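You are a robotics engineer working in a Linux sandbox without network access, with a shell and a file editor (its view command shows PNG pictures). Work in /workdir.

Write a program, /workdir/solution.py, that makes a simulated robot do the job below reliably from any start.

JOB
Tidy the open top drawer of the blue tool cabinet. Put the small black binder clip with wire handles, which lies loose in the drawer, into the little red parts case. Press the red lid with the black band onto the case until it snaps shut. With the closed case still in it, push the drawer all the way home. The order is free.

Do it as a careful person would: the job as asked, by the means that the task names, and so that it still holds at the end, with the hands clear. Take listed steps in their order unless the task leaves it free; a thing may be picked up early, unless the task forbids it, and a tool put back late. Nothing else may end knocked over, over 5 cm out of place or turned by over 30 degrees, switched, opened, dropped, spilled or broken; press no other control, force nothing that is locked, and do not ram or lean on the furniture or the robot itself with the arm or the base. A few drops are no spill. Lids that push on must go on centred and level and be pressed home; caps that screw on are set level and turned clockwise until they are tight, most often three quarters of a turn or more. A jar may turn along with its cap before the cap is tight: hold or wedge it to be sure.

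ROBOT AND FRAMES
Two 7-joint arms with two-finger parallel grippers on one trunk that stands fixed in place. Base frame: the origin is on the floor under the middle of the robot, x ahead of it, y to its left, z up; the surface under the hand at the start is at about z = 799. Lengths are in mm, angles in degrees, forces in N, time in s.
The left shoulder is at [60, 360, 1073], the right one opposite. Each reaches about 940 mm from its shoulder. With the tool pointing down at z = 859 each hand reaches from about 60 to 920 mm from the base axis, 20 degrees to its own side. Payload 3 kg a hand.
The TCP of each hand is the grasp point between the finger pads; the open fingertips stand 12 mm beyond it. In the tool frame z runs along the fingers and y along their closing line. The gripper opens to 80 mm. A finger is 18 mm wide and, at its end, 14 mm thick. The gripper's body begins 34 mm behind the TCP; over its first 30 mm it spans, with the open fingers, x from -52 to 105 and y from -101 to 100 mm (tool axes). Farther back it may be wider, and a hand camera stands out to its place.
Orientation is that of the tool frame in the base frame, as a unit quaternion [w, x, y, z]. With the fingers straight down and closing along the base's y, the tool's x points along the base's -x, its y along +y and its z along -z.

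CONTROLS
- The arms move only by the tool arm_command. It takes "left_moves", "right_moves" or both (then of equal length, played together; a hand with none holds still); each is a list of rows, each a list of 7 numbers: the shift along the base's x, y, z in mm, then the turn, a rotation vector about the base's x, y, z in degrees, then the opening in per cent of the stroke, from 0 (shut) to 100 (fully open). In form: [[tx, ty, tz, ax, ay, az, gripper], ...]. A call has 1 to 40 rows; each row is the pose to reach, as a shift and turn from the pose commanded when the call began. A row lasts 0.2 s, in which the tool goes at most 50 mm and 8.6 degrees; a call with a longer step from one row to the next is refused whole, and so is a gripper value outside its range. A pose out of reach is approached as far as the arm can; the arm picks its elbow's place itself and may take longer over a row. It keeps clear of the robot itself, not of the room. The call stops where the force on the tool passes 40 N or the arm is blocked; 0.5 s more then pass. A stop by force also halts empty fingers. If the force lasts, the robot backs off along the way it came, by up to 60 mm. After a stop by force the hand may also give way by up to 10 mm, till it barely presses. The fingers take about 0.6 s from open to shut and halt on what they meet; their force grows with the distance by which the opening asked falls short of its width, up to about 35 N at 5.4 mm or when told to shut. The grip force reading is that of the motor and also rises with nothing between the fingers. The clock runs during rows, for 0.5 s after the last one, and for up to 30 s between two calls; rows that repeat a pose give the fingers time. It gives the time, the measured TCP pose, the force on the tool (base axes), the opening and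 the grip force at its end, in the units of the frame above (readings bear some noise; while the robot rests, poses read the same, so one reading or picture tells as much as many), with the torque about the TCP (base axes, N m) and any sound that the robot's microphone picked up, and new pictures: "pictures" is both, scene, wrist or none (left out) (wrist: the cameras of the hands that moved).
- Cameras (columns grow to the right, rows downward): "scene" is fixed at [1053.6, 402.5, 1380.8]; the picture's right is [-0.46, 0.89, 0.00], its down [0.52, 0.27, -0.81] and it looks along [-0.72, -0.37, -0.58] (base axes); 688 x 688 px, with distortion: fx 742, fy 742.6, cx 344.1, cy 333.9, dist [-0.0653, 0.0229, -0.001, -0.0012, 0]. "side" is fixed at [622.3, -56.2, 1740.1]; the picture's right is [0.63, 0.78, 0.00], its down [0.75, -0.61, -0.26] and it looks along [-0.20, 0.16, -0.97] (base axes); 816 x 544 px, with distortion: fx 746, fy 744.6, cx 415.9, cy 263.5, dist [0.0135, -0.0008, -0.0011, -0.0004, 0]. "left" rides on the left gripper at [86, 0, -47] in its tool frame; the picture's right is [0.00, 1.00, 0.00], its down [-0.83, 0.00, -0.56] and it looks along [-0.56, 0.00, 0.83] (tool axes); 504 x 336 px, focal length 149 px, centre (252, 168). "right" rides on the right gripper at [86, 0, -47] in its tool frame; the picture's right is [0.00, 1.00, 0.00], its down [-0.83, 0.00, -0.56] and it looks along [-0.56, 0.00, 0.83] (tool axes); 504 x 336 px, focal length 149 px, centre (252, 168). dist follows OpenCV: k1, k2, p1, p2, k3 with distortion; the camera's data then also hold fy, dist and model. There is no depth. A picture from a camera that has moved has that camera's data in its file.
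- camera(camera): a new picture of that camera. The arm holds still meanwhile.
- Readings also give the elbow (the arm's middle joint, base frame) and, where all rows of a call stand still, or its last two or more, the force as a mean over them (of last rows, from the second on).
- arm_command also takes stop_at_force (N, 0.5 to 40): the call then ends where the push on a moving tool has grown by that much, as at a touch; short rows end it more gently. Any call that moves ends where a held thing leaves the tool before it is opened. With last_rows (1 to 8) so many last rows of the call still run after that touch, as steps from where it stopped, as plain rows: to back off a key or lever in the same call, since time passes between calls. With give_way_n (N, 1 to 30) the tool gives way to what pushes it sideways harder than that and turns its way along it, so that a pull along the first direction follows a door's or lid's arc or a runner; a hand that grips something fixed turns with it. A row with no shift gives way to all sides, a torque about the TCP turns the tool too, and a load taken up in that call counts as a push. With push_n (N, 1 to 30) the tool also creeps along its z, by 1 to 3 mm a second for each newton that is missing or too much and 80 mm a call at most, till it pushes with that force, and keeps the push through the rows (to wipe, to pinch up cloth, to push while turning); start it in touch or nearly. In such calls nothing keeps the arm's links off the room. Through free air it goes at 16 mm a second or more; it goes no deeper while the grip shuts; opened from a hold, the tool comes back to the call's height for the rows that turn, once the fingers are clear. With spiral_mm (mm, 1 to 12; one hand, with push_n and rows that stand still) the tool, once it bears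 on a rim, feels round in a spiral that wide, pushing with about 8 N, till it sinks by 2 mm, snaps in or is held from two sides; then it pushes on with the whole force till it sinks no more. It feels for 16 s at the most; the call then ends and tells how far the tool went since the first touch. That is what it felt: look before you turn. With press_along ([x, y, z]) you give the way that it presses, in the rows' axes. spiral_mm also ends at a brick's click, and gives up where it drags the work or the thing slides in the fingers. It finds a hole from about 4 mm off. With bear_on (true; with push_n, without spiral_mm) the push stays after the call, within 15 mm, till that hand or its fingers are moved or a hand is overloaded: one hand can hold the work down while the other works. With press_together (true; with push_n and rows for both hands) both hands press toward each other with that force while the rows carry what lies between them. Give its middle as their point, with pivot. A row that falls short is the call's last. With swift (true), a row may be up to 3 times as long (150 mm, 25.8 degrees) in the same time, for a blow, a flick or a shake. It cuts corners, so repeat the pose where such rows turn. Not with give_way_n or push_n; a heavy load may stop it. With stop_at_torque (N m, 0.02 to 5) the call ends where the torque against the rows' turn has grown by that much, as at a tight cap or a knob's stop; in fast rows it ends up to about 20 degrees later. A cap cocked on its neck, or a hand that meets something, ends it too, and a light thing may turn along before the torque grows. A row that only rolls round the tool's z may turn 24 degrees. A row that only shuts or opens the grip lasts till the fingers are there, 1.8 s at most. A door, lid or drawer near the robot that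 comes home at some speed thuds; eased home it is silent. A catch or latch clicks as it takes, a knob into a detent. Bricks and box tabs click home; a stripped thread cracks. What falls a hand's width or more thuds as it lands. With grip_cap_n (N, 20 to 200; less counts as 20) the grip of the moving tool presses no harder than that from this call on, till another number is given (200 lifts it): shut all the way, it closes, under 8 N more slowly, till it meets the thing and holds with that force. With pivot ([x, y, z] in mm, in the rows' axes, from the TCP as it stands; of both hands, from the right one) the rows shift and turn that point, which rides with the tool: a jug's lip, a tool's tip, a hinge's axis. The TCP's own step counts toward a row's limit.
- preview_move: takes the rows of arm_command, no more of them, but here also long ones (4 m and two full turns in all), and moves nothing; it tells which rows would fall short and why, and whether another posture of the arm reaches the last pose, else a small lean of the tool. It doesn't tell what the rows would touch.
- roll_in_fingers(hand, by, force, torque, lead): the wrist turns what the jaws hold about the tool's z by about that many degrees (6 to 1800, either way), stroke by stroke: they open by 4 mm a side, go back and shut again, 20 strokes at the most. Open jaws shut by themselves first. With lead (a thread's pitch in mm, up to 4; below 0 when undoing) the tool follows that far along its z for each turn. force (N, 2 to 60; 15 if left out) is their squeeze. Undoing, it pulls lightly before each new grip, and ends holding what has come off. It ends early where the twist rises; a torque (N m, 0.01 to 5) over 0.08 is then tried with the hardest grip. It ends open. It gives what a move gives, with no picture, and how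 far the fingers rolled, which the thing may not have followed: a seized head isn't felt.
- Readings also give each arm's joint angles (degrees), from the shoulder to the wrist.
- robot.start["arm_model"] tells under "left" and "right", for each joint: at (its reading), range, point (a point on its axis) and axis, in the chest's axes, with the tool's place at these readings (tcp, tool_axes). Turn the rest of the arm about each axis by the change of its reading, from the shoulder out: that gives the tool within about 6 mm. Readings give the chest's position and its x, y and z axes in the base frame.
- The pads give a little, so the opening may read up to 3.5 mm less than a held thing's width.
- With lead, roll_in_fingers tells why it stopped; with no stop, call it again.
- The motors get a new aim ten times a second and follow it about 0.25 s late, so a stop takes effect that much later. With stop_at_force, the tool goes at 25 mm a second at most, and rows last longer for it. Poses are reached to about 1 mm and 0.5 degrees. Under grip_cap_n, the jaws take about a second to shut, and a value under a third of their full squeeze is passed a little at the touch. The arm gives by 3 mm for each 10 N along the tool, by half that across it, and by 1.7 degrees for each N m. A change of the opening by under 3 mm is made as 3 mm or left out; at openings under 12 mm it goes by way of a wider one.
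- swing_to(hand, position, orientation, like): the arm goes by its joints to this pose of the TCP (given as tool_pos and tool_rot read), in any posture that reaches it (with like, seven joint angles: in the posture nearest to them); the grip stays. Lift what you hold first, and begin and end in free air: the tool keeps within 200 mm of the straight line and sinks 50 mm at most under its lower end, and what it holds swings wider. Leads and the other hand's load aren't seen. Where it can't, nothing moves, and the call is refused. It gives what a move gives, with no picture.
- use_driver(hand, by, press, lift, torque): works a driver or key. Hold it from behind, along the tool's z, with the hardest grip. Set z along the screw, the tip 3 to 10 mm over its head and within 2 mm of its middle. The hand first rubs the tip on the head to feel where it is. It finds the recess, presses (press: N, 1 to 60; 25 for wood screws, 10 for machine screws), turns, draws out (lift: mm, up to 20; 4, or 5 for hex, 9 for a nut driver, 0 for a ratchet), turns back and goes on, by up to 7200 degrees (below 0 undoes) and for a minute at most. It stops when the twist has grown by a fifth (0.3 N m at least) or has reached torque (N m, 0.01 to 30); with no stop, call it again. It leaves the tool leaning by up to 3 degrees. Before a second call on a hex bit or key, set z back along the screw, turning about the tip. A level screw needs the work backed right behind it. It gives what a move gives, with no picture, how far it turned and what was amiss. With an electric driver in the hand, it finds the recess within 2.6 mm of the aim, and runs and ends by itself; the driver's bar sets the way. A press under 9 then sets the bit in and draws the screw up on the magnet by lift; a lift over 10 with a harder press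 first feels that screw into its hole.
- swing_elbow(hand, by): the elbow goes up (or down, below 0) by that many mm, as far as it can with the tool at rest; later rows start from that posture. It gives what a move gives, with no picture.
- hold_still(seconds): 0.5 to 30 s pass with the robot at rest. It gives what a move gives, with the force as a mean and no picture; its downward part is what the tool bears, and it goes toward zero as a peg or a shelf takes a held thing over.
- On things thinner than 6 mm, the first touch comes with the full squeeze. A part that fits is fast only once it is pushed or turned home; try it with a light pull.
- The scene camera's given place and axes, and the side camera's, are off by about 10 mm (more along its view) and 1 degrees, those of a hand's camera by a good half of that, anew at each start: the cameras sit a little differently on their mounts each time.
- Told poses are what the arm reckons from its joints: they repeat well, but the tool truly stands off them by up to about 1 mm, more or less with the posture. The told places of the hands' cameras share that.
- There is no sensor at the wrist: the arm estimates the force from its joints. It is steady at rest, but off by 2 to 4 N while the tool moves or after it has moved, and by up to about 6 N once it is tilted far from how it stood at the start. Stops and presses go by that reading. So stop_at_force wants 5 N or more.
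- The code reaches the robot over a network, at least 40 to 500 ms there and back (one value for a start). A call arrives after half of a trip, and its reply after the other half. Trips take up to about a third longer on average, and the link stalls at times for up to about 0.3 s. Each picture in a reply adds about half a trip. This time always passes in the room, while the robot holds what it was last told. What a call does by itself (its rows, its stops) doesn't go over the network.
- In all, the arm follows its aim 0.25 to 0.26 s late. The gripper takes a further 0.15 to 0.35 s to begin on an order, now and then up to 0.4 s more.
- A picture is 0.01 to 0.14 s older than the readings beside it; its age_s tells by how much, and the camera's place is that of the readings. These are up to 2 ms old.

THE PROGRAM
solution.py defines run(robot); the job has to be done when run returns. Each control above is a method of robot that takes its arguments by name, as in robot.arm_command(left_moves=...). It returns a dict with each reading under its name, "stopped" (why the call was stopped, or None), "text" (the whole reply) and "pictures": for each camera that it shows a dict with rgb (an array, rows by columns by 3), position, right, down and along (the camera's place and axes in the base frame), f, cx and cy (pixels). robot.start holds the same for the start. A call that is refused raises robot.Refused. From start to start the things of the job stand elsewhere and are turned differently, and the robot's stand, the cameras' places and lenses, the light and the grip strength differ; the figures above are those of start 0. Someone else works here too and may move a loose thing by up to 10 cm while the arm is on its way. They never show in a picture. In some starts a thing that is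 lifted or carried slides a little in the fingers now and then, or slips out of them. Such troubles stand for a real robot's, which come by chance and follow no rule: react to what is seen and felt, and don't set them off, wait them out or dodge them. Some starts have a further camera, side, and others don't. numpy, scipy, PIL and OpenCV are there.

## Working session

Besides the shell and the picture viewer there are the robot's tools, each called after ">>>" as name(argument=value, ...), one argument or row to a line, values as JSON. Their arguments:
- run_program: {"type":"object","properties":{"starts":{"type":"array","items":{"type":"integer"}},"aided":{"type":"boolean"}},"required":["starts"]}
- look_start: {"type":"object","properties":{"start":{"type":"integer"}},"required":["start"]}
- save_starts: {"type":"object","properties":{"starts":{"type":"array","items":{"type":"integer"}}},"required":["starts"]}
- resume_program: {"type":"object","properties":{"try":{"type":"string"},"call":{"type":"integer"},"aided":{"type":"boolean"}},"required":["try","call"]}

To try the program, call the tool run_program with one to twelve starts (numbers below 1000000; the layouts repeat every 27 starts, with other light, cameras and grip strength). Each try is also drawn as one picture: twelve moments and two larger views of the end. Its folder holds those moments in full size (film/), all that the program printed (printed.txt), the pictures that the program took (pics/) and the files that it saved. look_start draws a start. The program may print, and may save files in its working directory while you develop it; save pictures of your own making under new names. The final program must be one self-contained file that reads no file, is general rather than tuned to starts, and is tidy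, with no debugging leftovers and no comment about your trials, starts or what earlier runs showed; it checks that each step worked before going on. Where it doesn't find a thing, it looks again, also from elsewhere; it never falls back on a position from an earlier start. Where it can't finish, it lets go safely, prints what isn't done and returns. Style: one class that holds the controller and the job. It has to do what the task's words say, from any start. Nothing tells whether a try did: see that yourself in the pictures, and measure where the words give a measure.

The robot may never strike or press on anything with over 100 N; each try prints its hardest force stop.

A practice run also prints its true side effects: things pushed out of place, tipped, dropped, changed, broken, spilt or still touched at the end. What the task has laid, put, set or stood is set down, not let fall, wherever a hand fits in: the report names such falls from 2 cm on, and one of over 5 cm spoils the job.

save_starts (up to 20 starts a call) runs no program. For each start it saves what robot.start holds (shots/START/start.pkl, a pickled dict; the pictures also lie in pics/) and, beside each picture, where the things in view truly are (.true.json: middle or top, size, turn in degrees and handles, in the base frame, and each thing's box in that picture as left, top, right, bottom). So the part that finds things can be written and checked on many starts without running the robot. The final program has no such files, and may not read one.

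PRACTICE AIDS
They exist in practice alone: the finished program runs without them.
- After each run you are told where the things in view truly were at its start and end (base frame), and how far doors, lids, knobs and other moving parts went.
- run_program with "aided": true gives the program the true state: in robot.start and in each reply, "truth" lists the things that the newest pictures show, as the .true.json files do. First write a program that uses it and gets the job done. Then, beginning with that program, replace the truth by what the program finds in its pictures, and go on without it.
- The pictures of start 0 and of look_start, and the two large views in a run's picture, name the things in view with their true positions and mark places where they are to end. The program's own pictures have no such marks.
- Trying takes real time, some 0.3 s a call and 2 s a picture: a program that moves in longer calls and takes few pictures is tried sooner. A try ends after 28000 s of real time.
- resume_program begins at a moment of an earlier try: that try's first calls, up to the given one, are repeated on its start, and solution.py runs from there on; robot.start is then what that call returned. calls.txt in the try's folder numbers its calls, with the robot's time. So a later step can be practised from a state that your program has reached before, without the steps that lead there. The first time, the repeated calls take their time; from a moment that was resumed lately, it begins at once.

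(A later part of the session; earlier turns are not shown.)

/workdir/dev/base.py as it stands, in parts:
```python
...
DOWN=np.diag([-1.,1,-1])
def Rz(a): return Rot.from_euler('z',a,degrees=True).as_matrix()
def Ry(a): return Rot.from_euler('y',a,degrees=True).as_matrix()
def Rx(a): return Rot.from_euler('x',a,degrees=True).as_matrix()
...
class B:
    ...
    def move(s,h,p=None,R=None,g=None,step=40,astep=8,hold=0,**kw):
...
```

>>> run_program(
  starts=[6],
  aided=true,
)

```text
start 6: the program ran to its end; ended at 95 s after 67 calls; force stops 1, the hardest at 42 N; side effects: none; picture: runs/004_start6/film.png
truly, at the start (base frame, mm): binder clip middle [593.0, 95.0, 807.0], turned -133.0 degrees; red fuse case middle [471.0, 88.0, 819.0], turned 35.0 degrees; top tool cabinet drawer middle [531.0, 36.0, 841.0], slid to 330.0 (shut 0.0, open 375.0); lab oven door middle [686.0, 186.0, 1315.0], turned to 0.0 degrees (shut 0.0, open 110.0); lab oven heat dial middle [784.0, 63.0, 1032.0], turned to -0.0 degrees (shut 0.0, open 270.0); fuse case lid middle [658.0, -50.0, 806.0], turned 135.0 degrees
truly, at the end (base frame, mm): binder clip middle [708.0, 317.0, 811.0], turned 121.0 degrees; red fuse case middle [715.0, 324.0, 819.0], turned 35.0 degrees; top tool cabinet drawer middle [764.0, 269.0, 841.0], slid to 0.1 (shut 0.0, open 375.0); lab oven heat dial middle [784.0, 63.0, 1032.0], turned to -0.0 degrees (shut 0.0, open 270.0); fuse case lid middle [715.0, 324.0, 846.0], turned 36.0 degrees; second tool cabinet drawer middle [764.0, 269.0, 694.0], slid to 0.0 (shut 0.0, open 375.0); lab oven door middle [686.0, 186.0, 1315.0], turned to -0.0 degrees (shut 0.0, open 110.0); third tool cabinet drawer middle [764.0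, 269.0, 547.0], slid to 0.0 (shut 0.0, open 375.0)
truly, parts that move: top tool cabinet drawer slides from 0 (shut) to 375 (open) mm: 330 at the start, 0.1 to 330 on the way, 0.1 at the end; lab oven door turns from 0 (shut) to 110 (open) degrees: 0 at the start, 0 to 0 on the way, -0 at the end; lab oven heat dial turns from 0 (shut) to 270 (open) degrees: -0 at the start, -0 to -0 on the way, -0 at the end; second tool cabinet drawer slides from 0 (shut) to 375 (open) mm: 0 at the start, 0 to 0 on the way, 0 at the end; third tool cabinet drawer slides from 0 (shut) to 375 (open) mm: 0 at the start, 0 to 0 on the way, 0 at the end
99.5] F [0.7, 0.8, 1.1] w 0.0  
t 77.2 l to [396.6 -98.4 915. ] at [396.0, -98.4, 914.0] F [-0.9, -0.4, 1.7] w 0.0  
t 78.6 l to [410.8 -84.2 915. ] at [410.6, -83.8, 914.2] F [-0.73, -0.16, 0.89] w 0.0  
-170 330.0
t 79.8 l to [417.9 -77.1 915. ] at [415.6, -78.7, 914.0] F [-1.62, -4.42, 0.15] w 0.0  
-160 328.8
t 81.0 l to [424.9 -70.1 915. ] at [423.9, -70.5, 913.9] F [-2.58, -3.38, 1.18] w 0.0  
-150 317.4
t 84.0 l to [531.  36. 915.] at [530.3, 35.6, 914.1] F [-1.13, -2.23, 1.37] w 0.0  
0 166.9
t 86.8 l to [615.9 120.9 915. ] at [614.8, 120.3, 914.2] F [-2.78, -3.0, 1.72] w 0.0  
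120 47.4
t 88.2 l to [637.1 142.1 915. ] at [636.4, 142.1, 914.0] F [-0.22, 0.2, 1.05] w 0.0  ['heard: click']
150 0.1
t 89.4 l to [644.1 149.1 915. ] at [641.2, 146.9, 914.0] F [0.25, 0.31, -0.19] w 0.0  
160 0.1
t 90.6 l to [647.7 152.7 915. ] at [641.7, 146.1, 914.1] F [-0.04, -0.7, 0.37] w 0.0  
165 0.1
t 91.5 l to [651.2 156.2 915. ] at [642.6, 145.6, 913.7] F [-0.6, 0.5, 1.8] w 0.0 stopped in row 2 (left hand): the arm was blocked (hand on something o 
170 0.1
t 93.3 l to [654.7 159.7 915. ] at [635.5, 135.3, 913.0] F [0.3, 1.1, 0.3] w 0.0 stopped in row 3 (left hand): the arm was blocked (hand on something o 
175 0.1
t 94.3 l to [658.3 163.3 915. ] at [642.9, 144.7, 914.5] F [0.2, 0.7, 1.1] w 0.0 stopped in row 3 (left hand): the arm was blocked (hand on something o 
180 0.1
time: 94.3
left_tool_pos: [642.9, 144.7, 914.5]
left_tool_rot: [-0.001, -0.368, 0.93, 0.002]
left_contact_force: [0.2, 0.7, 1.1]
left_ft_torque: [-0.08, 0.01, 0.08]
left_grip_width: 0.0
left_gripper_force: 32.9
left_joint angles: [5.8, 24.3, 15.5, 110.5, -8.8, 46.6, 69.2]
left_elbow: [259.1, 318.0, 1328.0]
right_tool_pos: [300.1, -449.5, 1149.8]
right_tool_rot: [0.0, 0.0, 1.0, 0.0]
right_contact_force: [0.6, -1.7, -0.4]
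right_ft_torque: [0.28, 0.21, -0.07]
right_grip_width: 80.0
right_gripper_force: 0.0
right_joint angles: [-1.9, -59.2, -12.7, 152.8, -10.9, 85.8, -7.6]
right_elbow: [-171.0, -371.0, 1304.0]
left joints allow a turn about the tool's z of: [310.0, -60.0]
the left wrist leant on something, up to 10 N
chest position: [0.1, 0.3, 1073.1]
chest axes: [[1.0, 0.0, 0.0], [0.0, 1.0, 0.0], [0.0, 0.0, 1.0]]
hardest press of base, trunk or arm so far: 44 N
stops so far: 4, the hardest at 42 N
stopped in row 3 (left hand): the arm was blocked (hand on something outside); the commanded pose is now the measured one
t 95.3 l to [601.7 106.7 915. ] at [601.7, 106.9, 914.8] F [-0.7, 1.5, 0.5] w 0.0
```

```bash
cd /workdir; grep -v -E '^(right_|chest|left_(elbow|joint|tool|ft))|joints allow' runs/004_start6/printed.txt | sed -e "s/\.0\b//g" | cut -c1-170 | head -130
```

```text
t 2.4 r to [ 300. -450. 1150.] at [299.9, -449.6, 1149.6] F [1.4, -0.3, 0] w 80  
t 4.2 l to [ 579.1  108.  1000. ] at [579, 107.9, 1000.8] F [0.1, 1, 1.6] w 56  
t 5.8 l to [579.1 108.  818. ] at [579.1, 108.2, 818.4] F [0.4, 0, 1.6] w 56  
t 7.7 l to [579.1 108.  818. ] at [579.4, 108.6, 818] F [0.81, 0.7, 1.99] w 30.9  
      ('clip', [593, 95, 807], -133, 0, [799, 816])
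t 8.9 l to [579.1 108.  900. ] at [579, 108.6, 900.6] F [1.1, 0.5, 0.2] w 30.9  
      ('clip', [592, 95, 890], -133, 0, [882, 899])
t 12.1 l to [471.  88. 950.] at [471.4, 88, 949.7] F [-0.1, 0.1, 0.5] w 30.9  
      ('clip', [456, 77, 939], 125, 1, [930, 948]) ('case', [471, 88, 819], 35, 0, [799, 839])
[-15. -11. -11.]
t 13.3 l to [486.  99. 865.] at [486.2, 98.8, 864.7] F [-0.2, 0.2, 1] w 30.9  
      ('clip', [471, 87, 854], 125, 0, [846, 863]) ('case', [471, 88, 819], 35, 0, [799, 839])
t 15.1 l to [486.  99. 846.] at [486.5, 98.4, 850.8] F [-0.5, 0.7, 1.3] w 30.9 stopped in row 1 (left hand): the force on the tool changed by as much 
      ('clip', [471, 87, 840], 125, 0, [832, 849]) ('case', [472, 87, 819], 35, 0, [799, 839])
t 15.9 l to [486.5  98.4 852.8] at [486.1, 99.1, 853] F [-0.3, -0.1, 0.1] w 30.9  
      ('clip', [471, 88, 842], 125, 0, [834, 851]) ('case', [471, 88, 819], 35, 0, [799, 839])
t 17.6 l to [486.5  98.4 852.8] at [486.2, 99, 853.1] F [-0.28, -0.08, 0.17] w 42  
      ('clip', [467, 85, 811], 122, 0, [803, 820]) ('case', [470, 87, 819], 35, 0, [799, 839])
t 18.9 l to [486.  99. 950.] at [485.1, 99.5, 950.4] F [0.4, -0.3, 0.1] w 42  
      ('clip', [467, 85, 811], 122, 0, [803, 820])
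t 22.1 l to [658. -49. 900.] at [657.5, -48.4, 899.8] F [0, -0.2, 0.9] w 80  
      (' lid', [658, -49, 806], 135, 0, [799, 812])
t 23.1 l to [658. -49. 825.] at [657.5, -48.9, 824.7] F [-0.3, 0.8, 1] w 80  
      (' lid', [658, -49, 806], 135, 0, [799, 812])
t 24.6 l to [658. -49. 805.] at [657.8, -48.9, 811] F [1, -0.3, 1.2] w 80 stopped in row 1 (left hand): the force on the tool changed by as much 
      (' lid', [658, -49, 806], 135, 0, [799, 812])
t 25.6 l to [658. -49. 816.] at [657.6, -48.5, 815.7] F [0.2, 0.4, 0.8] w 80  
      (' lid', [658, -49, 806], 135, 0, [799, 812])
t 27.4 l to [658. -49. 816.] at [657.5, -48.5, 815.8] F [0.27, 0.42, 0.89] w 51.2  
      (' lid', [657, -50, 806], 135, 0, [799, 812])
t 29 l to [658. -49. 950.] at [657.4, -48.3, 950.4] F [-0.4, -0.2, 0.1] w 51.2  
      (' lid', [657, -50, 940], 135, 0, [933, 947])
t 32.1 l to [470.  87. 950.] at [469.9, 87.3, 949.7] F [-0.9, 0.2, 0.3] w 51.2  
      (' lid', [469, 86, 939], 36, 0, [932, 946]) ('case', [470, 87, 819], 35, 0, [799, 839])
t 33.7 l to [470.  87. 866.] at [469.7, 87.4, 866] F [-0.15, 0.53, 0.63] w 51.2  
      (' lid', [469, 87, 856], 36, 0, [848, 863]) ('case', [470, 87, 819], 35, 0, [799, 839])
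[ -1.   0. -10.]
OFFSET 6 0
t 34.5 l to [466.1  83.6 862. ] at [465.8, 84.1, 861.8] F [0.1, 0, 0.5] w 51.2  
t 36.1 l to [466.1  83.6 842. ] at [465.9, 83.8, 856.2] F [0.1, 0, 2.3] w 51.2 stopped in row 5 (left hand): the force on the tool changed by as much 
      (' lid', [465, 83, 846], 36, 0, [839, 853]) ('case', [470, 87, 819], 35, 0, [799, 839])
t 36.9 l to [465.9  83.8 864. ] at [465.7, 84.2, 863.9] F [0, -0.1, -0.2] w 51.2  
      (' lid', [465, 83, 853], 36, 0, [846, 861]) ('case', [470, 87, 819], 35, 0, [799, 839])
OFFSET 4 0
t 37.7 l to [467.7  84.7 862. ] at [467.6, 85.3, 861.9] F [0.1, 0.1, -0.1] w 51.2  
t 39.3 l to [467.7  84.7 842. ] at [467.7, 84.8, 856.1] F [-0.5, 0.9, 2.3] w 51.2 stopped in row 5 (left hand): the force on the tool changed by as much 
      (' lid', [467, 84, 846], 36, 0, [839, 853]) ('case', [471, 87, 819], 35, 0, [799, 839])
t 40.1 l to [467.7  84.8 864. ] at [467.6, 85.4, 863.4] F [0.9, 0, 0.1] w 51.2  
      (' lid', [467, 84, 853], 36, 0, [846, 860]) ('case', [471, 87, 819], 35, 0, [799, 839])
OFFSET 3 0
t 40.9 l to [469.5  85.3 862. ] at [469.3, 85.5, 861.7] F [-0.4, -0.1, 1.3] w 51.2  
t 42.5 l to [469.5  85.3 842. ] at [469.7, 85.1, 856.1] F [-0.3, -0.5, 0.7] w 51.2 stopped in row 6 (left hand): the force on the tool changed by as much 
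      (' lid', [469, 84, 846], 36, 0, [839, 853]) ('case', [471, 87, 819], 34, 0, [799, 839])
t 43.3 l to [469.7  85.1 864. ] at [469.4, 85.8, 863.5] F [0.1, 0.7, -0.2] w 51.2  
      (' lid', [469, 85, 853], 36, 0, [846, 860]) ('case', [471, 87, 819], 34, 0, [799, 839])
OFFSET 0 4
t 44.1 l to [474.3  83.7 862. ] at [473.8, 83.9, 862] F [-0.2, 0.7, 1] w 51.2  
t 45.8 l to [474.3  83.7 842. ] at [473.9, 83.5, 855.9] F [-0.2, 0.1, 2] w 51.2 stopped in row 5 (left hand): the force on the tool changed by as much 
      (' lid', [473, 83, 846], 36, 0, [839, 853]) ('case', [471, 87, 819], 35, 0, [799, 839])
t 46.6 l to [473.9  83.5 864. ] at [474, 83.9, 863.9] F [0.1, -0.7, 0.3] w 51.2  
      (' lid', [474, 83, 854], 36, 0, [847, 860]) ('case', [471, 87, 819], 35, 0, [799, 839])
OFFSET 0 3
t 47.4 l to [473.7  84.5 862. ] at [474.1, 85.6, 862.2] F [-0.4, -0.2, 0.7] w 51.2  
t 49 l to [473.7  84.5 842. ] at [473.9, 85.1, 856.1] F [-0.7, 1, 1.9] w 51.2 stopped in row 5 (left hand): the force on the tool changed by as much 
      (' lid', [473, 84, 846], 36, 0, [839, 853]) ('case', [472, 87, 819], 35, 0, [799, 839])
t 49.8 l to [473.9  85.1 864. ] at [474.1, 85.5, 863.1] F [-0.3, 0.1, 0.7] w 51.2  
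      (' lid', [473, 85, 853], 36, 0, [846, 860]) ('case', [472, 87, 819], 35, 0, [799, 839])
OFFSET 2 0
t 50.5 l to [471.4  85.9 862. ] at [471.6, 86, 862.1] F [0.3, 0.1, 0.8] w 51.2  
t 52 l to [471.4  85.9 842. ] at [471.3, 85.5, 857.7] F [0.6, 0.3, 2] w 51.2 stopped in row 4 (left hand): the force on the tool changed by as much 
      (' lid', [471, 85, 847], 36, 0, [840, 854]) ('case', [471, 85, 819], 36, 0, [799, 839])
t 52.8 l to [471.3  85.5 864. ] at [471, 85.9, 863.2] F [0.3, 0.8, 0.2] w 51.2  
      (' lid', [471, 85, 853], 36, 0, [846, 860]) ('case', [471, 85, 819], 36, 0, [799, 839])
OFFSET 0 2
t 53.6 l to [473.1  83.4 862. ] at [472.5, 83.7, 861.9] F [-0.3, 1.1, 1.7] w 51.2  
t 55.1 l to [473.1  83.4 842. ] at [472.8, 83.2, 857.5] F [-0.4, 0.4, 2.5] w 51.2 stopped in row 5 (left hand): the force on the tool changed by as much 
      (' lid', [472, 82, 847], 36, 0, [840, 854]) ('case', [471, 85, 819], 36, 0, [799, 839])
t 55.9 l to [472.8  83.2 864. ] at [472.5, 83.9, 863.2] F [0.5, 0.1, 0.4] w 51.2  
      (' lid', [472, 83, 853], 36, 0, [846, 860]) ('case', [471, 85, 819], 36, 0, [799, 839])
OFFSET 0 0
t 56.7 l to [472.  85. 862.] at [472.2, 85.3, 861.8] F [0.6, 0.4, 1.1] w 51.2  
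t 58.2 l to [472.  85. 842.] at [472.2, 85.1, 857.4] F [0.9, 0.2, 1.9] w 51.2 stopped in row 5 (left hand): the force on the tool changed by as much 
      (' lid', [472, 84, 847], 36, 0, [840, 854]) ('case', [472, 84, 819], 35, 0, [799, 839])
t 59 l to [472.2  85.1 864. ] at [472, 85.8, 863.5] F [-0.4, -0.5, 0] w 51.2  
      (' lid', [471, 85, 853], 36, 0, [846, 860]) ('case', [472, 85, 819], 35, 0, [799, 839])
t 59.8 l to [472.  85. 856.] at [472.2, 85.3, 857.4] F [-0.5, 0.7, 4.8] w 51.2  
t 61 l to [472.  85. 852.] at [472.8, 84.9, 857.1] F [-2.29, 1.93, 14.13] w 51.2  
      (' lid', [472, 84, 847], 36, 0, [840, 854]) ('case', [472, 84, 819], 35, 0, [799, 839])
t 62.2 l to [472.  85. 849.] at [473.2, 84.8, 856.9] F [-3.54, 2.07, 21.1] w 51.2  
      (' lid', [473, 84, 847], 36, 0, [840, 854]) ('case', [472, 84, 819], 35, 0, [799, 839])
t 63.4 l to [472.  85. 846.] at [473.4, 84.4, 856] F [-2.16, 3.84, 26.38] w 51.2  ['heard: snap']
      (' lid', [473, 83, 846], 36, 0, [839, 853]) ('case', [473, 83, 819], 35, 0, [799, 839])
t 64.6 l to [472.  85. 843.] at [473.7, 84.2, 855.9] F [-4.14, 2.43, 32.93] w 51.2  
      (' lid', [473, 83, 846], 36, 0, [839, 853]) ('case', [473, 83, 819], 35, 0, [799, 839])
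t 65.8 l to [472.  85. 840.] at [474.1, 83.7, 855.5] F [-3.98, 4.75, 39.3] w 51.2  
      (' lid', [473, 83, 846], 36, 0, [839, 852]) ('case', [473, 83, 818], 35, 0, [798, 839])
t 66.7 l to [472.  85. 837.] at [474.8, 83.4, 855.8] F [0.3, -0.2, 3.6] w 51.2 stopped in row 2 (left hand): the force on the tool passed its limit a 
      (' lid', [474, 82, 846], 36, 0, [839, 853]) ('case', [474, 82, 819], 35, 0, [799, 839])
time: 66.7
left_contact_force: [0.3, -0.2, 3.6]
left_grip_width: 51.2
left_gripper_force: 41.9
stops so far: 1, the hardest at 42 N
stopped in row 2 (left hand): the force on the tool passed its limit at 42 N (the readings are from after the stop); the commanded pose is now the measured one
t 68.5 l to [474.8  83.4 855.8] at [474.7, 83.3, 855] F [-0.25, 0.17, 1.63] w 80  
      (' lid', [474, 82, 846], 36, 0, [839, 853])
t 69.5 l to [472.  85. 900.] at [471.8, 85.7, 899.8] F [0.6, 0.2, 0.7] w 80  
      (' lid', [474, 82, 846], 36, 0, [839, 853]) ('case', [474, 82, 819], 35, 0, [799, 839]) ('clip', [467, 76, 811], 121, 0, [803, 820])
t 70.9 l to [ 472.   85. 1000.] at [471.4, 85.3, 999.7] F [-0.8, 0.5, 0.5] w 80  
t 75.3 l to [ 396.6  -98.4 1000. ] at [396.4, -98.1, 999.5] F [0.7, 0.8, 1.1] w 0  
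t 77.2 l to [396.6 -98.4 915. ] at [396, -98.4, 914] F [-0.9, -0.4, 1.7] w 0  
t 78.6 l to [410.8 -84.2 915. ] at [410.6, -83.8, 914.2] F [-0.73, -0.16, 0.89] w 0  
-170 330
t 79.8 l to [417.9 -77.1 915. ] at [415.6, -78.7, 914] F [-1.62, -4.42, 0.15] w 0  
-160 328.8
t 81 l to [424.9 -70.1 915. ] at [423.9, -70.5, 913.9] F [-2.58, -3.38, 1.18] w 0  
-150 317.4
t 84 l to [531.  36. 915.] at [530.3, 35.6, 914.1] F [-1.13, -2.23, 1.37] w 0  
0 166.9
t 86.8 l to [615.9 120.9 915. ] at [614.8, 120.3, 914.2] F [-2.78, -3, 1.72] w 0  
120 47.4
t 88.2 l to [637.1 142.1 915. ] at [636.4, 142.1, 914] F [-0.22, 0.2, 1.05] w 0  ['heard: click']
150 0.1
t 89.4 l to [644.1 149.1 915. ] at [641.2, 146.9, 914] F [0.25, 0.31, -0.19] w 0  
160 0.1
t 90.6 l to [647.7 152.7 915. ] at [641.7, 146.1, 914.1] F [-0.04, -0.7, 0.37] w 0  
165 0.1
t 91.5 l to [651.2 156.2 915. ] at [642.6, 145.6, 913.7] F [-0.6, 0.5, 1.8] w 0 stopped in row 2 (left hand): the arm was blocked (hand on something o 
170 0.1
t 93.3 l to [654.7 159.7 915. ] at [635.5, 135.3, 913] F [0.3, 1.1, 0.3] w 0 stopped in row 3 (left hand): the arm was blocked (hand on something o 
```

```bash
cd /workdir
cat > solution.py <<'E'
import sys; sys.path.insert(0,'/workdir/dev')
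from base import *
def run(robot):
    b=B(robot); h='left'
    d=b.T['top tool cabinet drawer']; o=np.array([*d['centre'][:2],0]); u=-np.array(d['axis']); u/=np.linalg.norm(u)
    b.move('right',[300,-450,1150])
    def show(*ns): print('     ',*[(n[-4:],b.T[n]['centre'],b.T[n].get('yaw'),b.T[n].get('tilt'),b.T[n].get('foot_top_z')) for n in ns], b.T['top tool cabinet drawer']['now'])
    def near(y,ref,per=180): return ref+(y-ref+per/2)%per-per/2
    C='binder clip';K='red fuse case';L='fuse case lid'
    def at(x,y):
        c=b.T[C]; return (np.array(c['centre'])+Rz(c['yaw'])@[x,y,0])[:2]
    y=near(b.T[C]['yaw']+90,-45)
    b.move(h,[*at(0,0),1000],Rz(y)@DOWN,0)
    for yy in (34,28,15,5,-5,-12,-20,-30):
        print('PROBE',yy)
        b.move(h,[*at(0,yy),835]); b.move(h,[*at(0,yy),806],stop_at_force=5,step=3); show(C); b.move(h,[*b.p[h][:2],835])
    for yy,dv in ((-18,(30,0)),(-18,(-30,0)),(-18,(0,30)),(-18,(0,-30)),(17,(30,0)),(17,(0,-30))):
        print('DRAG',yy,dv)
        y=near(b.T[C]['yaw']+90,y)
        dv=Rz(b.T[C]['yaw'])@[*dv,0]
        b.move(h,[*at(0,yy),835],Rz(y)@DOWN); b.move(h,[*at(0,yy),806],stop_at_force=5,step=3); show(C)
        b.move(h,b.p[h]+dv+[0,0,-1],step=6); show(C)
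        b.move(h,[*b.p[h][:2],835]); show(C)
    print('LENGTHWISE')
    y=near(b.T[C]['yaw'],-90)
    b.move(h,[*at(0,0),900]); b.move(h,[*at(0,0),900],Rz(y)@DOWN,100); b.move(h,[*at(0,0),812.5],pictures='wrist')
    b.move(h,g=0,hold=2,grip_cap_n=20,pictures='wrist'); show(C)
    b.move(h,b.p[h]+[0,0,15],pictures='wrist'); show(C)
    b.move(h,b.p[h]+[0,0,-15]); b.move(h,g=100,hold=2); show(C)
E
```

```text
(no output)
```

>>> run_program(
  starts=[6],
  aided=true,
)

```text
start 6: the program ran to its end; ended at 76 s after 57 calls; force stops 0; side effects: none; picture: runs/005_start6/film.png
truly, at the start (base frame, mm): binder clip middle [593.0, 95.0, 807.0], turned -133.0 degrees; red fuse case middle [471.0, 88.0, 819.0], turned 35.0 degrees; top tool cabinet drawer middle [531.0, 36.0, 841.0], slid to 330.0 (shut 0.0, open 375.0); lab oven door middle [686.0, 186.0, 1315.0], turned to 0.0 degrees (shut 0.0, open 110.0); lab oven heat dial middle [784.0, 63.0, 1032.0], turned to -0.0 degrees (shut 0.0, open 270.0); fuse case lid middle [658.0, -50.0, 806.0], turned 135.0 degrees
truly, at the end (base frame, mm): binder clip middle [554.0, 100.0, 807.0], turned -135.0 degrees; red fuse case middle [429.0, 164.0, 819.0], turned 34.0 degrees; top tool cabinet drawer middle [531.0, 36.0, 841.0], slid to 330.0 (shut 0.0, open 375.0); fuse case lid middle [658.0, -49.0, 806.0], turned 135.0 degrees; lab oven heat dial middle [784.0, 63.0, 1032.0], turned to -0.0 degrees (shut 0.0, open 270.0)
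truly, parts that move: top tool cabinet drawer slides from 0 (shut) to 375 (open) mm: 330 at the start, 330 to 330 on the way, 330 at the end; lab oven door turns from 0 (shut) to 110 (open) degrees: 0 at the start, 0 to 0 on the way, 0 at the end; lab oven heat dial turns from 0 (shut) to 270 (open) degrees: -0 at the start, -0 to -0 on the way, -0 at the end
 (left hand): the force on the tool changed by as much 
      ('clip', [597.0, 91.0, 807.0], -133.0, 0, [799.0, 815.0]) 330.0
t 52.2 l to [560.5 124.2 826.6] at [561.2, 123.9, 827.3] F [-0.8, -0.6, 0.8] w 0.0  
      ('clip', [591.0, 96.0, 807.0], -134.0, 0, [799.0, 816.0]) 330.0
t 53.0 l to [560.5 124.2 835. ] at [560.5, 123.8, 834.9] F [-0.2, 0.1, 0.6] w 0.0  
      ('clip', [591.0, 96.0, 807.0], -134.0, 0, [799.0, 816.0]) 330.0
DRAG 17 (30, 0)
t 53.9 l to [603.2  84.2 835. ] at [603.4, 83.5, 835.1] F [-1.7, 0.2, 0.9] w 0.0  
t 56.3 l to [603.2  84.2 806. ] at [603.6, 82.9, 817.1] F [0.0, -0.2, 1.5] w 0.0 stopped in row 9 (left hand): the force on the tool changed by as much 
      ('clip', [591.0, 96.0, 807.0], -135.0, 0, [799.0, 816.0]) 330.0
t 58.1 l to [582.8  61.3 816.1] at [582.8, 61.7, 817.0] F [0.8, 0.4, 3.3] w 0.0  
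      ('clip', [576.0, 79.0, 807.0], -135.0, 0, [799.0, 815.0]) 330.0
t 58.9 l to [582.8  61.3 835. ] at [581.7, 62.2, 834.1] F [-0.4, 0.3, -0.4] w 0.0  
      ('clip', [576.0, 79.0, 807.0], -135.0, 0, [799.0, 816.0]) 330.0
DRAG 17 (0, -30)
t 59.6 l to [588.  67. 835.] at [587.5, 67.7, 835.0] F [0.0, -0.3, 1.0] w 0.0  
t 62.0 l to [588.  67. 806.] at [588.4, 68.0, 816.9] F [-0.3, 0.1, 1.6] w 0.0 stopped in row 9 (left hand): the force on the tool changed by as much 
      ('clip', [576.0, 79.0, 807.0], -135.0, 0, [799.0, 815.0]) 330.0
t 63.7 l to [567.2  89.2 815.9] at [566.7, 88.8, 817.2] F [-0.6, -1.0, 3.5] w 0.0  
      ('clip', [555.0, 99.0, 807.0], -135.0, 0, [799.0, 815.0]) 330.0
t 64.5 l to [567.2  89.2 835. ] at [566.1, 89.4, 835.4] F [0.9, -0.2, 0.7] w 0.0  
      ('clip', [554.0, 99.0, 807.0], -135.0, 0, [799.0, 816.0]) 330.0
LENGTHWISE
t 65.6 l to [554.  99. 900.] at [553.1, 99.0, 899.8] F [-0.9, 0.5, 1.9] w 0.0  
t 68.6 l to [554.  99. 900.] at [553.6, 98.6, 899.4] F [-0.2, 0.0, 1.2] w 80.0  
t 69.8 l to [554.   99.  812.5] at [553.5, 98.4, 812.1] F [-0.7, -0.4, 0.0] w 80.0  
t 73.0 l to [554.   99.  812.5] at [553.4, 98.9, 812.5] F [-0.6, -0.42, 1.09] w 51.5  
      ('clip', [554.0, 99.0, 807.0], -135.0, 0, [799.0, 816.0]) 330.0
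t 73.8 l to [554.   99.  827.5] at [553.4, 98.7, 826.9] F [-0.1, -0.9, -0.1] w 51.5  
      ('clip', [554.0, 99.0, 821.0], -135.0, 0, [813.0, 830.0]) 330.0
t 74.8 l to [554.   99.  812.5] at [553.6, 98.9, 812.4] F [0.1, -0.7, -0.3] w 51.5  
t 76.4 l to [554.   99.  812.5] at [553.6, 98.9, 812.2] F [0.18, -0.39, 0.04] w 80.0  
      ('clip', [554.0, 100.0, 807.0], -135.0, 0, [799.0, 816.0]) 330.0
```

```bash
cd /workdir; cat runs/005_start6/printed.txt | sed -e "s/\.0\b//g; s/stopped in row . (left hand): //" | cut -c1-120 | awk '!/835/' | head -130
```

```text
t 2.4 r to [ 300. -450. 1150.] at [299.3, -449.6, 1149.2] F [2.1, -0.2, 0.1] w 80  
t 4.4 l to [ 593.   95. 1000.] at [593, 94.5, 1000] F [-0.6, 0, 1.5] w 0  
PROBE 34
t 8.5 l to [617.9  71.8 806. ] at [618.8, 71.8, 815.3] F [0.5, 1, 1.2] w 0 stopped in row 10 (left hand): the force on t
      ('clip', [594, 94, 807], -133, 0, [799, 816]) 330
PROBE 28
t 12.5 l to [614.5  74.9 806. ] at [614, 74.5, 815.5] F [0, 0.1, 1.5] w 0 the force on the tool changed by as much 
      ('clip', [594, 94, 807], -133, 0, [799, 815]) 330
PROBE 15
t 16.3 l to [605.   83.8 806. ] at [604.9, 83.7, 817.4] F [-0.4, 1.3, 1.2] w 0 the force on the tool changed by as much 
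      ('clip', [594, 94, 807], -133, 0, [799, 815]) 330
PROBE 5
t 19.9 l to [597.7  90.6 806. ] at [597.6, 91, 818.9] F [0.1, 0.3, 1.4] w 0 the force on the tool changed by as much 
      ('clip', [594, 94, 807], -133, 0, [799, 816]) 330
PROBE -5
t 23.4 l to [590.3  97.4 806. ] at [591.4, 97.1, 822.8] F [-0.6, 0.9, 0.9] w 0 the force on the tool changed by as much 
      ('clip', [594, 94, 807], -133, 0, [799, 816]) 330
PROBE -12
t 26.6 l to [585.2 102.2 806. ] at [584.4, 102.1, 826.6] F [1.1, -0.2, 1.3] w 0 the force on the tool changed by as much
      ('clip', [595, 94, 807], -133, 0, [799, 816]) 330
PROBE -20
t 29.7 l to [580.4 107.6 806. ] at [580, 107.7, 827.8] F [0.3, 0.5, 0.9] w 0 the force on the tool changed by as much 
      ('clip', [595, 94, 807], -133, 0, [799, 815]) 330
PROBE -30
t 32.8 l to [573.1 114.5 806. ] at [573.4, 115.1, 827.5] F [0.5, 0, 1.4] w 0 the force on the tool changed by as much 
      ('clip', [595, 94, 807], -133, 0, [799, 815]) 330
DRAG -18 (30, 0)
t 35.9 l to [582.8 106.3 806. ] at [582.5, 105.6, 827.7] F [0, 0.6, 1.5] w 0 the force on the tool changed by as much 
      ('clip', [596, 94, 807], -133, 0, [799, 815]) 330
t 37.6 l to [562.   83.7 826.7] at [562, 84, 827.6] F [0.6, 1, 2.5] w 0  
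      ('clip', [580, 78, 807], -133, 0, [799, 816]) 330
      ('clip', [580, 78, 807], -133, 0, [799, 816]) 330
DRAG -18 (-30, 0)
t 40.8 l to [566.8  90.3 806. ] at [567.3, 90.3, 827.8] F [-0.1, -0.4, 2.4] w 0 the force on the tool changed by as much
      ('clip', [580, 78, 807], -133, 0, [799, 815]) 330
t 42.5 l to [587.8 112.2 826.8] at [587.9, 113.1, 827.6] F [-1.1, 0, 2.8] w 0  
      ('clip', [594, 94, 807], -133, 0, [799, 816]) 330
      ('clip', [594, 94, 807], -133, 0, [799, 816]) 330
DRAG -18 (0, 30)
t 45.6 l to [580.8 106.3 806. ] at [580.7, 106.7, 827.7] F [0.4, 0.1, 1.2] w 0 the force on the tool changed by as much 
      ('clip', [595, 93, 807], -133, 0, [799, 816]) 330
t 47.4 l to [602.6  86.2 826.7] at [602.5, 86.3, 826.8] F [-1, 0, 0.8] w 0  
      ('clip', [596, 91, 807], -133, 0, [799, 816]) 330
      ('clip', [596, 91, 807], -133, 0, [799, 816]) 330
DRAG -18 (0, -30)
t 50.4 l to [582.8 103.3 806. ] at [582.4, 103.7, 827.6] F [0.7, -1.6, 1.5] w 0 the force on the tool changed by as much
      ('clip', [597, 91, 807], -133, 0, [799, 815]) 330
t 52.2 l to [560.5 124.2 826.6] at [561.2, 123.9, 827.3] F [-0.8, -0.6, 0.8] w 0  
      ('clip', [591, 96, 807], -134, 0, [799, 816]) 330
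      ('clip', [591, 96, 807], -134, 0, [799, 816]) 330
DRAG 17 (30, 0)
t 56.3 l to [603.2  84.2 806. ] at [603.6, 82.9, 817.1] F [0, -0.2, 1.5] w 0 the force on the tool changed by as much 
      ('clip', [591, 96, 807], -135, 0, [799, 816]) 330
t 58.1 l to [582.8  61.3 816.1] at [582.8, 61.7, 817] F [0.8, 0.4, 3.3] w 0  
      ('clip', [576, 79, 807], -135, 0, [799, 815]) 330
      ('clip', [576, 79, 807], -135, 0, [799, 816]) 330
DRAG 17 (0, -30)
t 62 l to [588.  67. 806.] at [588.4, 68, 816.9] F [-0.3, 0.1, 1.6] w 0 the force on the tool changed by as much 
      ('clip', [576, 79, 807], -135, 0, [799, 815]) 330
t 63.7 l to [567.2  89.2 815.9] at [566.7, 88.8, 817.2] F [-0.6, -1, 3.5] w 0  
      ('clip', [555, 99, 807], -135, 0, [799, 815]) 330
      ('clip', [554, 99, 807], -135, 0, [799, 816]) 330
LENGTHWISE
t 65.6 l to [554.  99. 900.] at [553.1, 99, 899.8] F [-0.9, 0.5, 1.9] w 0  
t 68.6 l to [554.  99. 900.] at [553.6, 98.6, 899.4] F [-0.2, 0, 1.2] w 80  
t 69.8 l to [554.   99.  812.5] at [553.5, 98.4, 812.1] F [-0.7, -0.4, 0] w 80  
t 73 l to [554.   99.  812.5] at [553.4, 98.9, 812.5] F [-0.6, -0.42, 1.09] w 51.5  
      ('clip', [554, 99, 807], -135, 0, [799, 816]) 330
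t 73.8 l to [554.   99.  827.5] at [553.4, 98.7, 826.9] F [-0.1, -0.9, -0.1] w 51.5  
      ('clip', [554, 99, 821], -135, 0, [813, 830]) 330
t 74.8 l to [554.   99.  812.5] at [553.6, 98.9, 812.4] F [0.1, -0.7, -0.3] w 51.5  
t 76.4 l to [554.   99.  812.5] at [553.6, 98.9, 812.2] F [0.18, -0.39, 0.04] w 80  
      ('clip', [554, 100, 807], -135, 0, [799, 816]) 330
```

```bash
cd /workdir
cat > solution.py <<'E'
import sys; sys.path.insert(0,'/workdir/dev')
from base import *
def run(robot):
    b=B(robot); h='left'
    d=b.T['top tool cabinet drawer']; o=np.array([*d['centre'][:2],0])
    b.move('right',[300,-450,1150])
    b.move(h,o+[30,100,1050]); b.move(h,o+[50,140,870])
    out=[]; cur=np.zeros(3); J=[]
    def turn(a,z,g):
        nonlocal cur
        a=np.array(a,float); b.move(h,o+[50,150,880],g=g)
        n=int(np.ceil(abs(a-cur).max()/60)) or 1
        for k in range(1,n+1):
            c=cur+(a-cur)*k/n; b.move(h,None,Rz(c[0])@Rx(c[2])@Ry(c[1])@DOWN)
        cur=a; b.move(h,o+[50,165,z])
    for a,z,g in [((90,0,0),830,0),((90,-15,0),830,0),((90,-28,0),835,0),((70,0,0),830,0),((70,-25,0),835,0),((45,0,0),830,0),((45,-25,0),835,0),((20,0,0),830,0),((0,0,0),830,0),((0,0,0),830,100),((0,0,15),830,0),((0,0,25),835,0),((0,0,15),835,100),((-20,0,0),830,0),((-20,35,0),830,0),((-45,0,0),830,0),((-45,35,0),830,0),((-45,50,0),830,0),((-70,35,0),830,0),((-90,0,0),830,0),((-90,20,0),830,0),((-90,40,0),830,0),((-90,55,0),830,0),((-135,35,0),830,0),((-160,35,0),830,0),((-180,0,0),830,0),((-180,0,-15),830,0)]:
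        turn(a,z,g)
        r=b.move(h,o+[50,290,z],stop_at_force=6,step=20)
        out.append((a,g,np.array(r[h+'_tool_pos'])-o,r[h+'_tool_rot'],r['stopped'],r[h+'_joint angles']))
        print('RES',a,g,out[-1][2].round(1),[l for l in r['text'].split('\n') if 'leant' in l],b.T['top tool cabinet drawer']['now'])
        b.move(h,o+[50,165,z])
    turn((-90,0,0),880,0)
    def probe(name,p,q,R=None):
        b.move(h,o+p,R); r=b.move(h,o+q,stop_at_force=6,step=20); print('RES',name,(np.array(r[h+'_tool_pos'])-o).round(1),b.T['top tool cabinet drawer']['now']); b.move(h,o+p)
    b.move(h,o+[50,165,1000]); 
    probe('sidetop',[50,294,950],[50,294,890])
    b.move(h,o+[50,165,1000]); b.move(h,o+[0,100,1000],DOWN)
    probe('paneltop',[-113,100,960],[-113,100,900])
    probe('handletop',[-140,100,960],[-140,100,900])
    probe('innertop',[-94,100,960],[-94,100,880])
    b.move(h,o+[50,100,1000],Ry(-50)@DOWN)
    for z in (920,945,965,1000,1060,1120): probe('face%d'%z,[170,100,z],[215,100,z])
    pickle.dump(out,open('probe.pkl','wb'))
E
```

```text
(no output)
```

>>> run_program(
  starts=[4],
  aided=true,
)

```text
start 4: the program ran to its end; ended at 307 s after 177 calls; force stops 6, the hardest at 40 N; side effects: none; picture: runs/006_start4/film.png
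truly, at the start (base frame, mm): binder clip middle [367.0, 166.0, 807.0], turned 21.0 degrees; red fuse case middle [536.0, -74.0, 819.0], turned -10.0 degrees; top tool cabinet drawer middle [401.0, 50.0, 841.0], slid to 330.0 (shut 0.0, open 375.0); lab oven heat dial middle [599.0, -110.0, 1032.0], turned to -0.0 degrees (shut 0.0, open 270.0); lab oven door middle [616.0, 47.0, 1315.0], turned to 0.0 degrees (shut 0.0, open 110.0); fuse case lid middle [430.0, -100.0, 806.0], turned 90.0 degrees
truly, at the end (base frame, mm): binder clip middle [368.0, 166.0, 807.0], turned 21.0 degrees; red fuse case middle [537.0, -74.0, 819.0], turned -10.0 degrees; top tool cabinet drawer middle [402.0, 50.0, 841.0], slid to 328.8 (shut 0.0, open 375.0); lab oven door middle [616.0, 47.0, 1315.0], turned to 0.0 degrees (shut 0.0, open 110.0); lab oven heat dial middle [599.0, -110.0, 1032.0], turned to -0.0 degrees (shut 0.0, open 270.0); fuse case lid middle [431.0, -100.0, 806.0], turned 90.0 degrees
truly, parts that move: top tool cabinet drawer slides from 0 (shut) to 375 (open) mm: 330 at the start, 328.4 to 330 on the way, 328.8 at the end; lab oven heat dial turns from 0 (shut) to 270 (open) degrees: -0 at the start, -0 to -0 on the way, -0 at the end; lab oven door turns from 0 (shut) to 110 (open) degrees: 0 at the start, 0 to 0 on the way, 0 at the end; second tool cabinet drawer slides from 0 (shut) to 375 (open) mm: 0 at the start, 0 to 0 on the way, 0 at the end; third tool cabinet drawer slides from 0 (shut) to 375 (open) mm: 0 at the start, 0 to 0 on the way, 0 at the end
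49.8, 912.8] F [-1.7, 2.7, -1.9] w 0.0 stopped in row 3 (left hand): the force on the tool passed its limit a 
RES innertop [-93.4  99.8 912.8] 328.8
t 280.2 l to [307. 150. 960.] at [307.0, 150.5, 960.0] F [0.4, 1.8, -2.7] w 0.0  
t 282.3 l to [ 451.  150. 1000.] at [451.2, 150.5, 999.6] F [-0.4, -0.1, -1.1] w 0.0  
t 284.1 l to [571. 150. 920.] at [571.3, 150.5, 919.4] F [-3.0, 1.2, -1.0] w 0.0  
t 286.8 l to [616. 150. 920.] at [611.0, 150.1, 918.8] F [-0.7, 0.4, -0.2] w 0.0 stopped in row 3 (left hand): the force on the tool changed by as much 
RES face920 [210.  100.1 918.8] 328.8
t 287.9 l to [571. 150. 920.] at [570.4, 149.2, 921.1] F [-1.0, 1.6, -0.4] w 0.0  
t 288.8 l to [571. 150. 945.] at [570.7, 150.4, 946.3] F [0.8, 2.6, -1.6] w 0.0  
t 290.9 l to [616. 150. 945.] at [595.0, 149.8, 946.5] F [-1.8, 0.2, 1.2] w 0.0 stopped in row 3 (left hand): the force on the tool changed by as much 
RES face945 [194.   99.8 946.5] 328.8
t 291.8 l to [571. 150. 945.] at [570.5, 150.6, 944.5] F [0.7, 1.7, -0.1] w 0.0  
t 292.7 l to [571. 150. 965.] at [570.8, 150.6, 964.3] F [-1.1, 0.5, -1.6] w 0.0  
t 294.7 l to [616. 150. 965.] at [595.2, 150.9, 964.5] F [-1.5, 2.6, -0.7] w 0.0 stopped in row 3 (left hand): the force on the tool changed by as much 
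RES face965 [194.2 100.9 964.5] 328.8
t 295.6 l to [571. 150. 965.] at [570.3, 149.0, 964.9] F [1.1, 2.2, -1.7] w 0.0  
t 296.5 l to [ 571.  150. 1000.] at [570.8, 149.5, 999.6] F [-2.4, 0.1, -3.1] w 0.0  
t 298.5 l to [ 616.  150. 1000.] at [595.0, 149.6, 1000.1] F [-2.2, 2.9, -0.3] w 0.0 stopped in row 3 (left hand): the force on the tool changed by as much 
RES face1000 [ 194.    99.6 1000.1] 328.8
t 299.4 l to [ 571.  150. 1000.] at [571.1, 150.5, 1000.4] F [0.6, 2.2, -1.3] w 0.0  
t 300.5 l to [ 571.  150. 1060.] at [571.8, 150.4, 1060.4] F [0.4, 1.4, -1.1] w 0.0  
t 302.4 l to [ 616.  150. 1060.] at [595.3, 149.4, 1060.0] F [-1.2, 2.3, -1.5] w 0.0 stopped in row 3 (left hand): the force on the tool passed its limit a 
RES face1060 [ 194.3   99.4 1060. ] 328.8
t 303.3 l to [ 571.  150. 1060.] at [571.1, 150.6, 1059.8] F [2.1, 1.7, -0.4] w 0.0  
t 304.4 l to [ 571.  150. 1120.] at [571.1, 150.7, 1120.0] F [-0.5, 1.0, -2.9] w 0.0  
t 305.9 l to [ 616.  150. 1120.] at [585.0, 149.5, 1120.1] F [0.0, 2.1, -0.7] w 0.0 stopped in row 2 (left hand): the force on the tool passed its limit a 
RES face1120 [ 184.    99.5 1120.1] 328.8
t 306.8 l to [ 571.  150. 1120.] at [571.4, 151.2, 1119.9] F [-0.7, 0.6, -0.3] w 0.0
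```

```bash
cd /workdir; grep RES runs/006_start4/printed.txt
```

```text
RES (90, 0, 0) 0 [ 49.8 248.5 829.9] [] 330.0
RES (90, -15, 0) 0 [ 50.2 261.6 830.6] [] 330.0
RES (90, -28, 0) 0 [ 49.7 232.6 834.5] [] 330.0
RES (70, 0, 0) 0 [ 50.7 245.7 830.1] [] 330.0
RES (70, -25, 0) 0 [ 50.  268.2 835. ] [] 329.9
RES (45, 0, 0) 0 [ 49.8 217.2 830.1] [] 330.0
RES (45, -25, 0) 0 [ 50.9 185.4 836.1] ['the left forearm leant on something, up to 39 N'] 329.0
RES (20, 0, 0) 0 [ 50.5 201.  830. ] [] 328.8
RES (0, 0, 0) 0 [ 49.3 200.  829.9] [] 328.8
RES (0, 0, 0) 100 [ 50.2 200.  829.8] [] 328.8
RES (0, 0, 15) 0 [ 49.5 214.5 830.4] [] 328.8
RES (0, 0, 25) 0 [ 50.8 244.2 836. ] [] 328.6
RES (0, 0, 15) 100 [ 48.7 213.9 833.6] [] 328.6
RES (-20, 0, 0) 0 [ 50.9 200.7 830. ] [] 328.6
RES (-20, 35, 0) 0 [ 49.7 208.9 829.8] [] 328.6
RES (-45, 0, 0) 0 [ 50.2 215.4 830.1] [] 328.6
RES (-45, 35, 0) 0 [ 51.3 239.9 829.7] [] 328.6
RES (-45, 50, 0) 0 [ 43.8 245.2 833. ] [] 328.5
RES (-70, 35, 0) 0 [ 50.  276.4 830.4] [] 328.5
RES (-90, 0, 0) 0 [ 49.7 191.  829.9] [] 328.5
RES (-90, 20, 0) 0 [ 50.  287.8 830.2] [] 328.5
RES (-90, 40, 0) 0 [ 49.9 285.6 829.3] [] 328.5
RES (-90, 55, 0) 0 [ 50.4 285.  830.4] [] 328.5
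RES (-135, 35, 0) 0 [ 49.9 239.2 830.5] [] 328.7
RES (-160, 35, 0) 0 [ 49.9 211.8 829.6] [] 328.7
RES (-180, 0, 0) 0 [ 50.1 197.3 830.1] [] 328.7
RES (-180, 0, -15) 0 [ 49.7 214.8 830.2] [] 328.7
RES sidetop [ 50.8 294.  912.8] 328.6
RES paneltop [-113.4   99.6  942.8] 328.5
RES handletop [-140.5  100.5  940.4] 328.4
RES innertop [-93.4  99.8 912.8] 328.8
RES face920 [210.  100.1 918.8] 328.8
RES face945 [194.   99.8 946.5] 328.8
RES face965 [194.2 100.9 964.5] 328.8
RES face1000 [ 194.    99.6 1000.1] 328.8
RES face1060 [ 194.3   99.4 1060. ] 328.8
RES face1120 [ 184.    99.5 1120.1] 328.8
```

```bash
cd /workdir
cat > solution.py <<'E'
import sys; sys.path.insert(0,'/workdir/dev')
from base import *
def run(robot):
    b=B(robot); rng=np.random.default_rng(1); log=[]
    for h,oth,sg in(('left','right',1),('right','left',-1)):
        b.move(oth,[280,-sg*480,1180]); cur=np.zeros(3)
        b.move(h,[400,sg*150,1120],DOWN)
        for i in range(22):
            p=np.array([rng.uniform(380,560),sg*rng.uniform(-200,300),rng.uniform(1030,1100)])
            base=np.degrees(np.arctan2(p[1]-sg*360,p[0]-60))
            a=np.array([base+rng.uniform(-190,100),rng.uniform(-20,30),0])
            q0=b.last[h+'_joint angles']; p0=b.p[h].copy(); R0=b.R[h].copy()
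            n=int(np.ceil(abs(a-cur).max()/90))
            for k in range(1,n+1):
                c=cur+(a-cur)*k/n; q0=b.last[h+'_joint angles']; pa=b.p[h].copy(); Ra=b.R[h].copy()
                r=b.move(h,p0+(p-p0)*k/n,Rz(c[0])@Rx(c[2])@Ry(c[1])@DOWN)
                log.append((h,q0,pa,Ra,b.p[h].copy(),b.R[h].copy(),r[h+'_joint angles'],r[h+'_elbow'],r['stopped'],r[h+'_tool_pos'],r[h+'_tool_rot']))
            cur=a
    pickle.dump((robot.start['arm_model'],robot.start['chest position'],log),open('ik.pkl','wb'))
E
```

```text
(no output)
```

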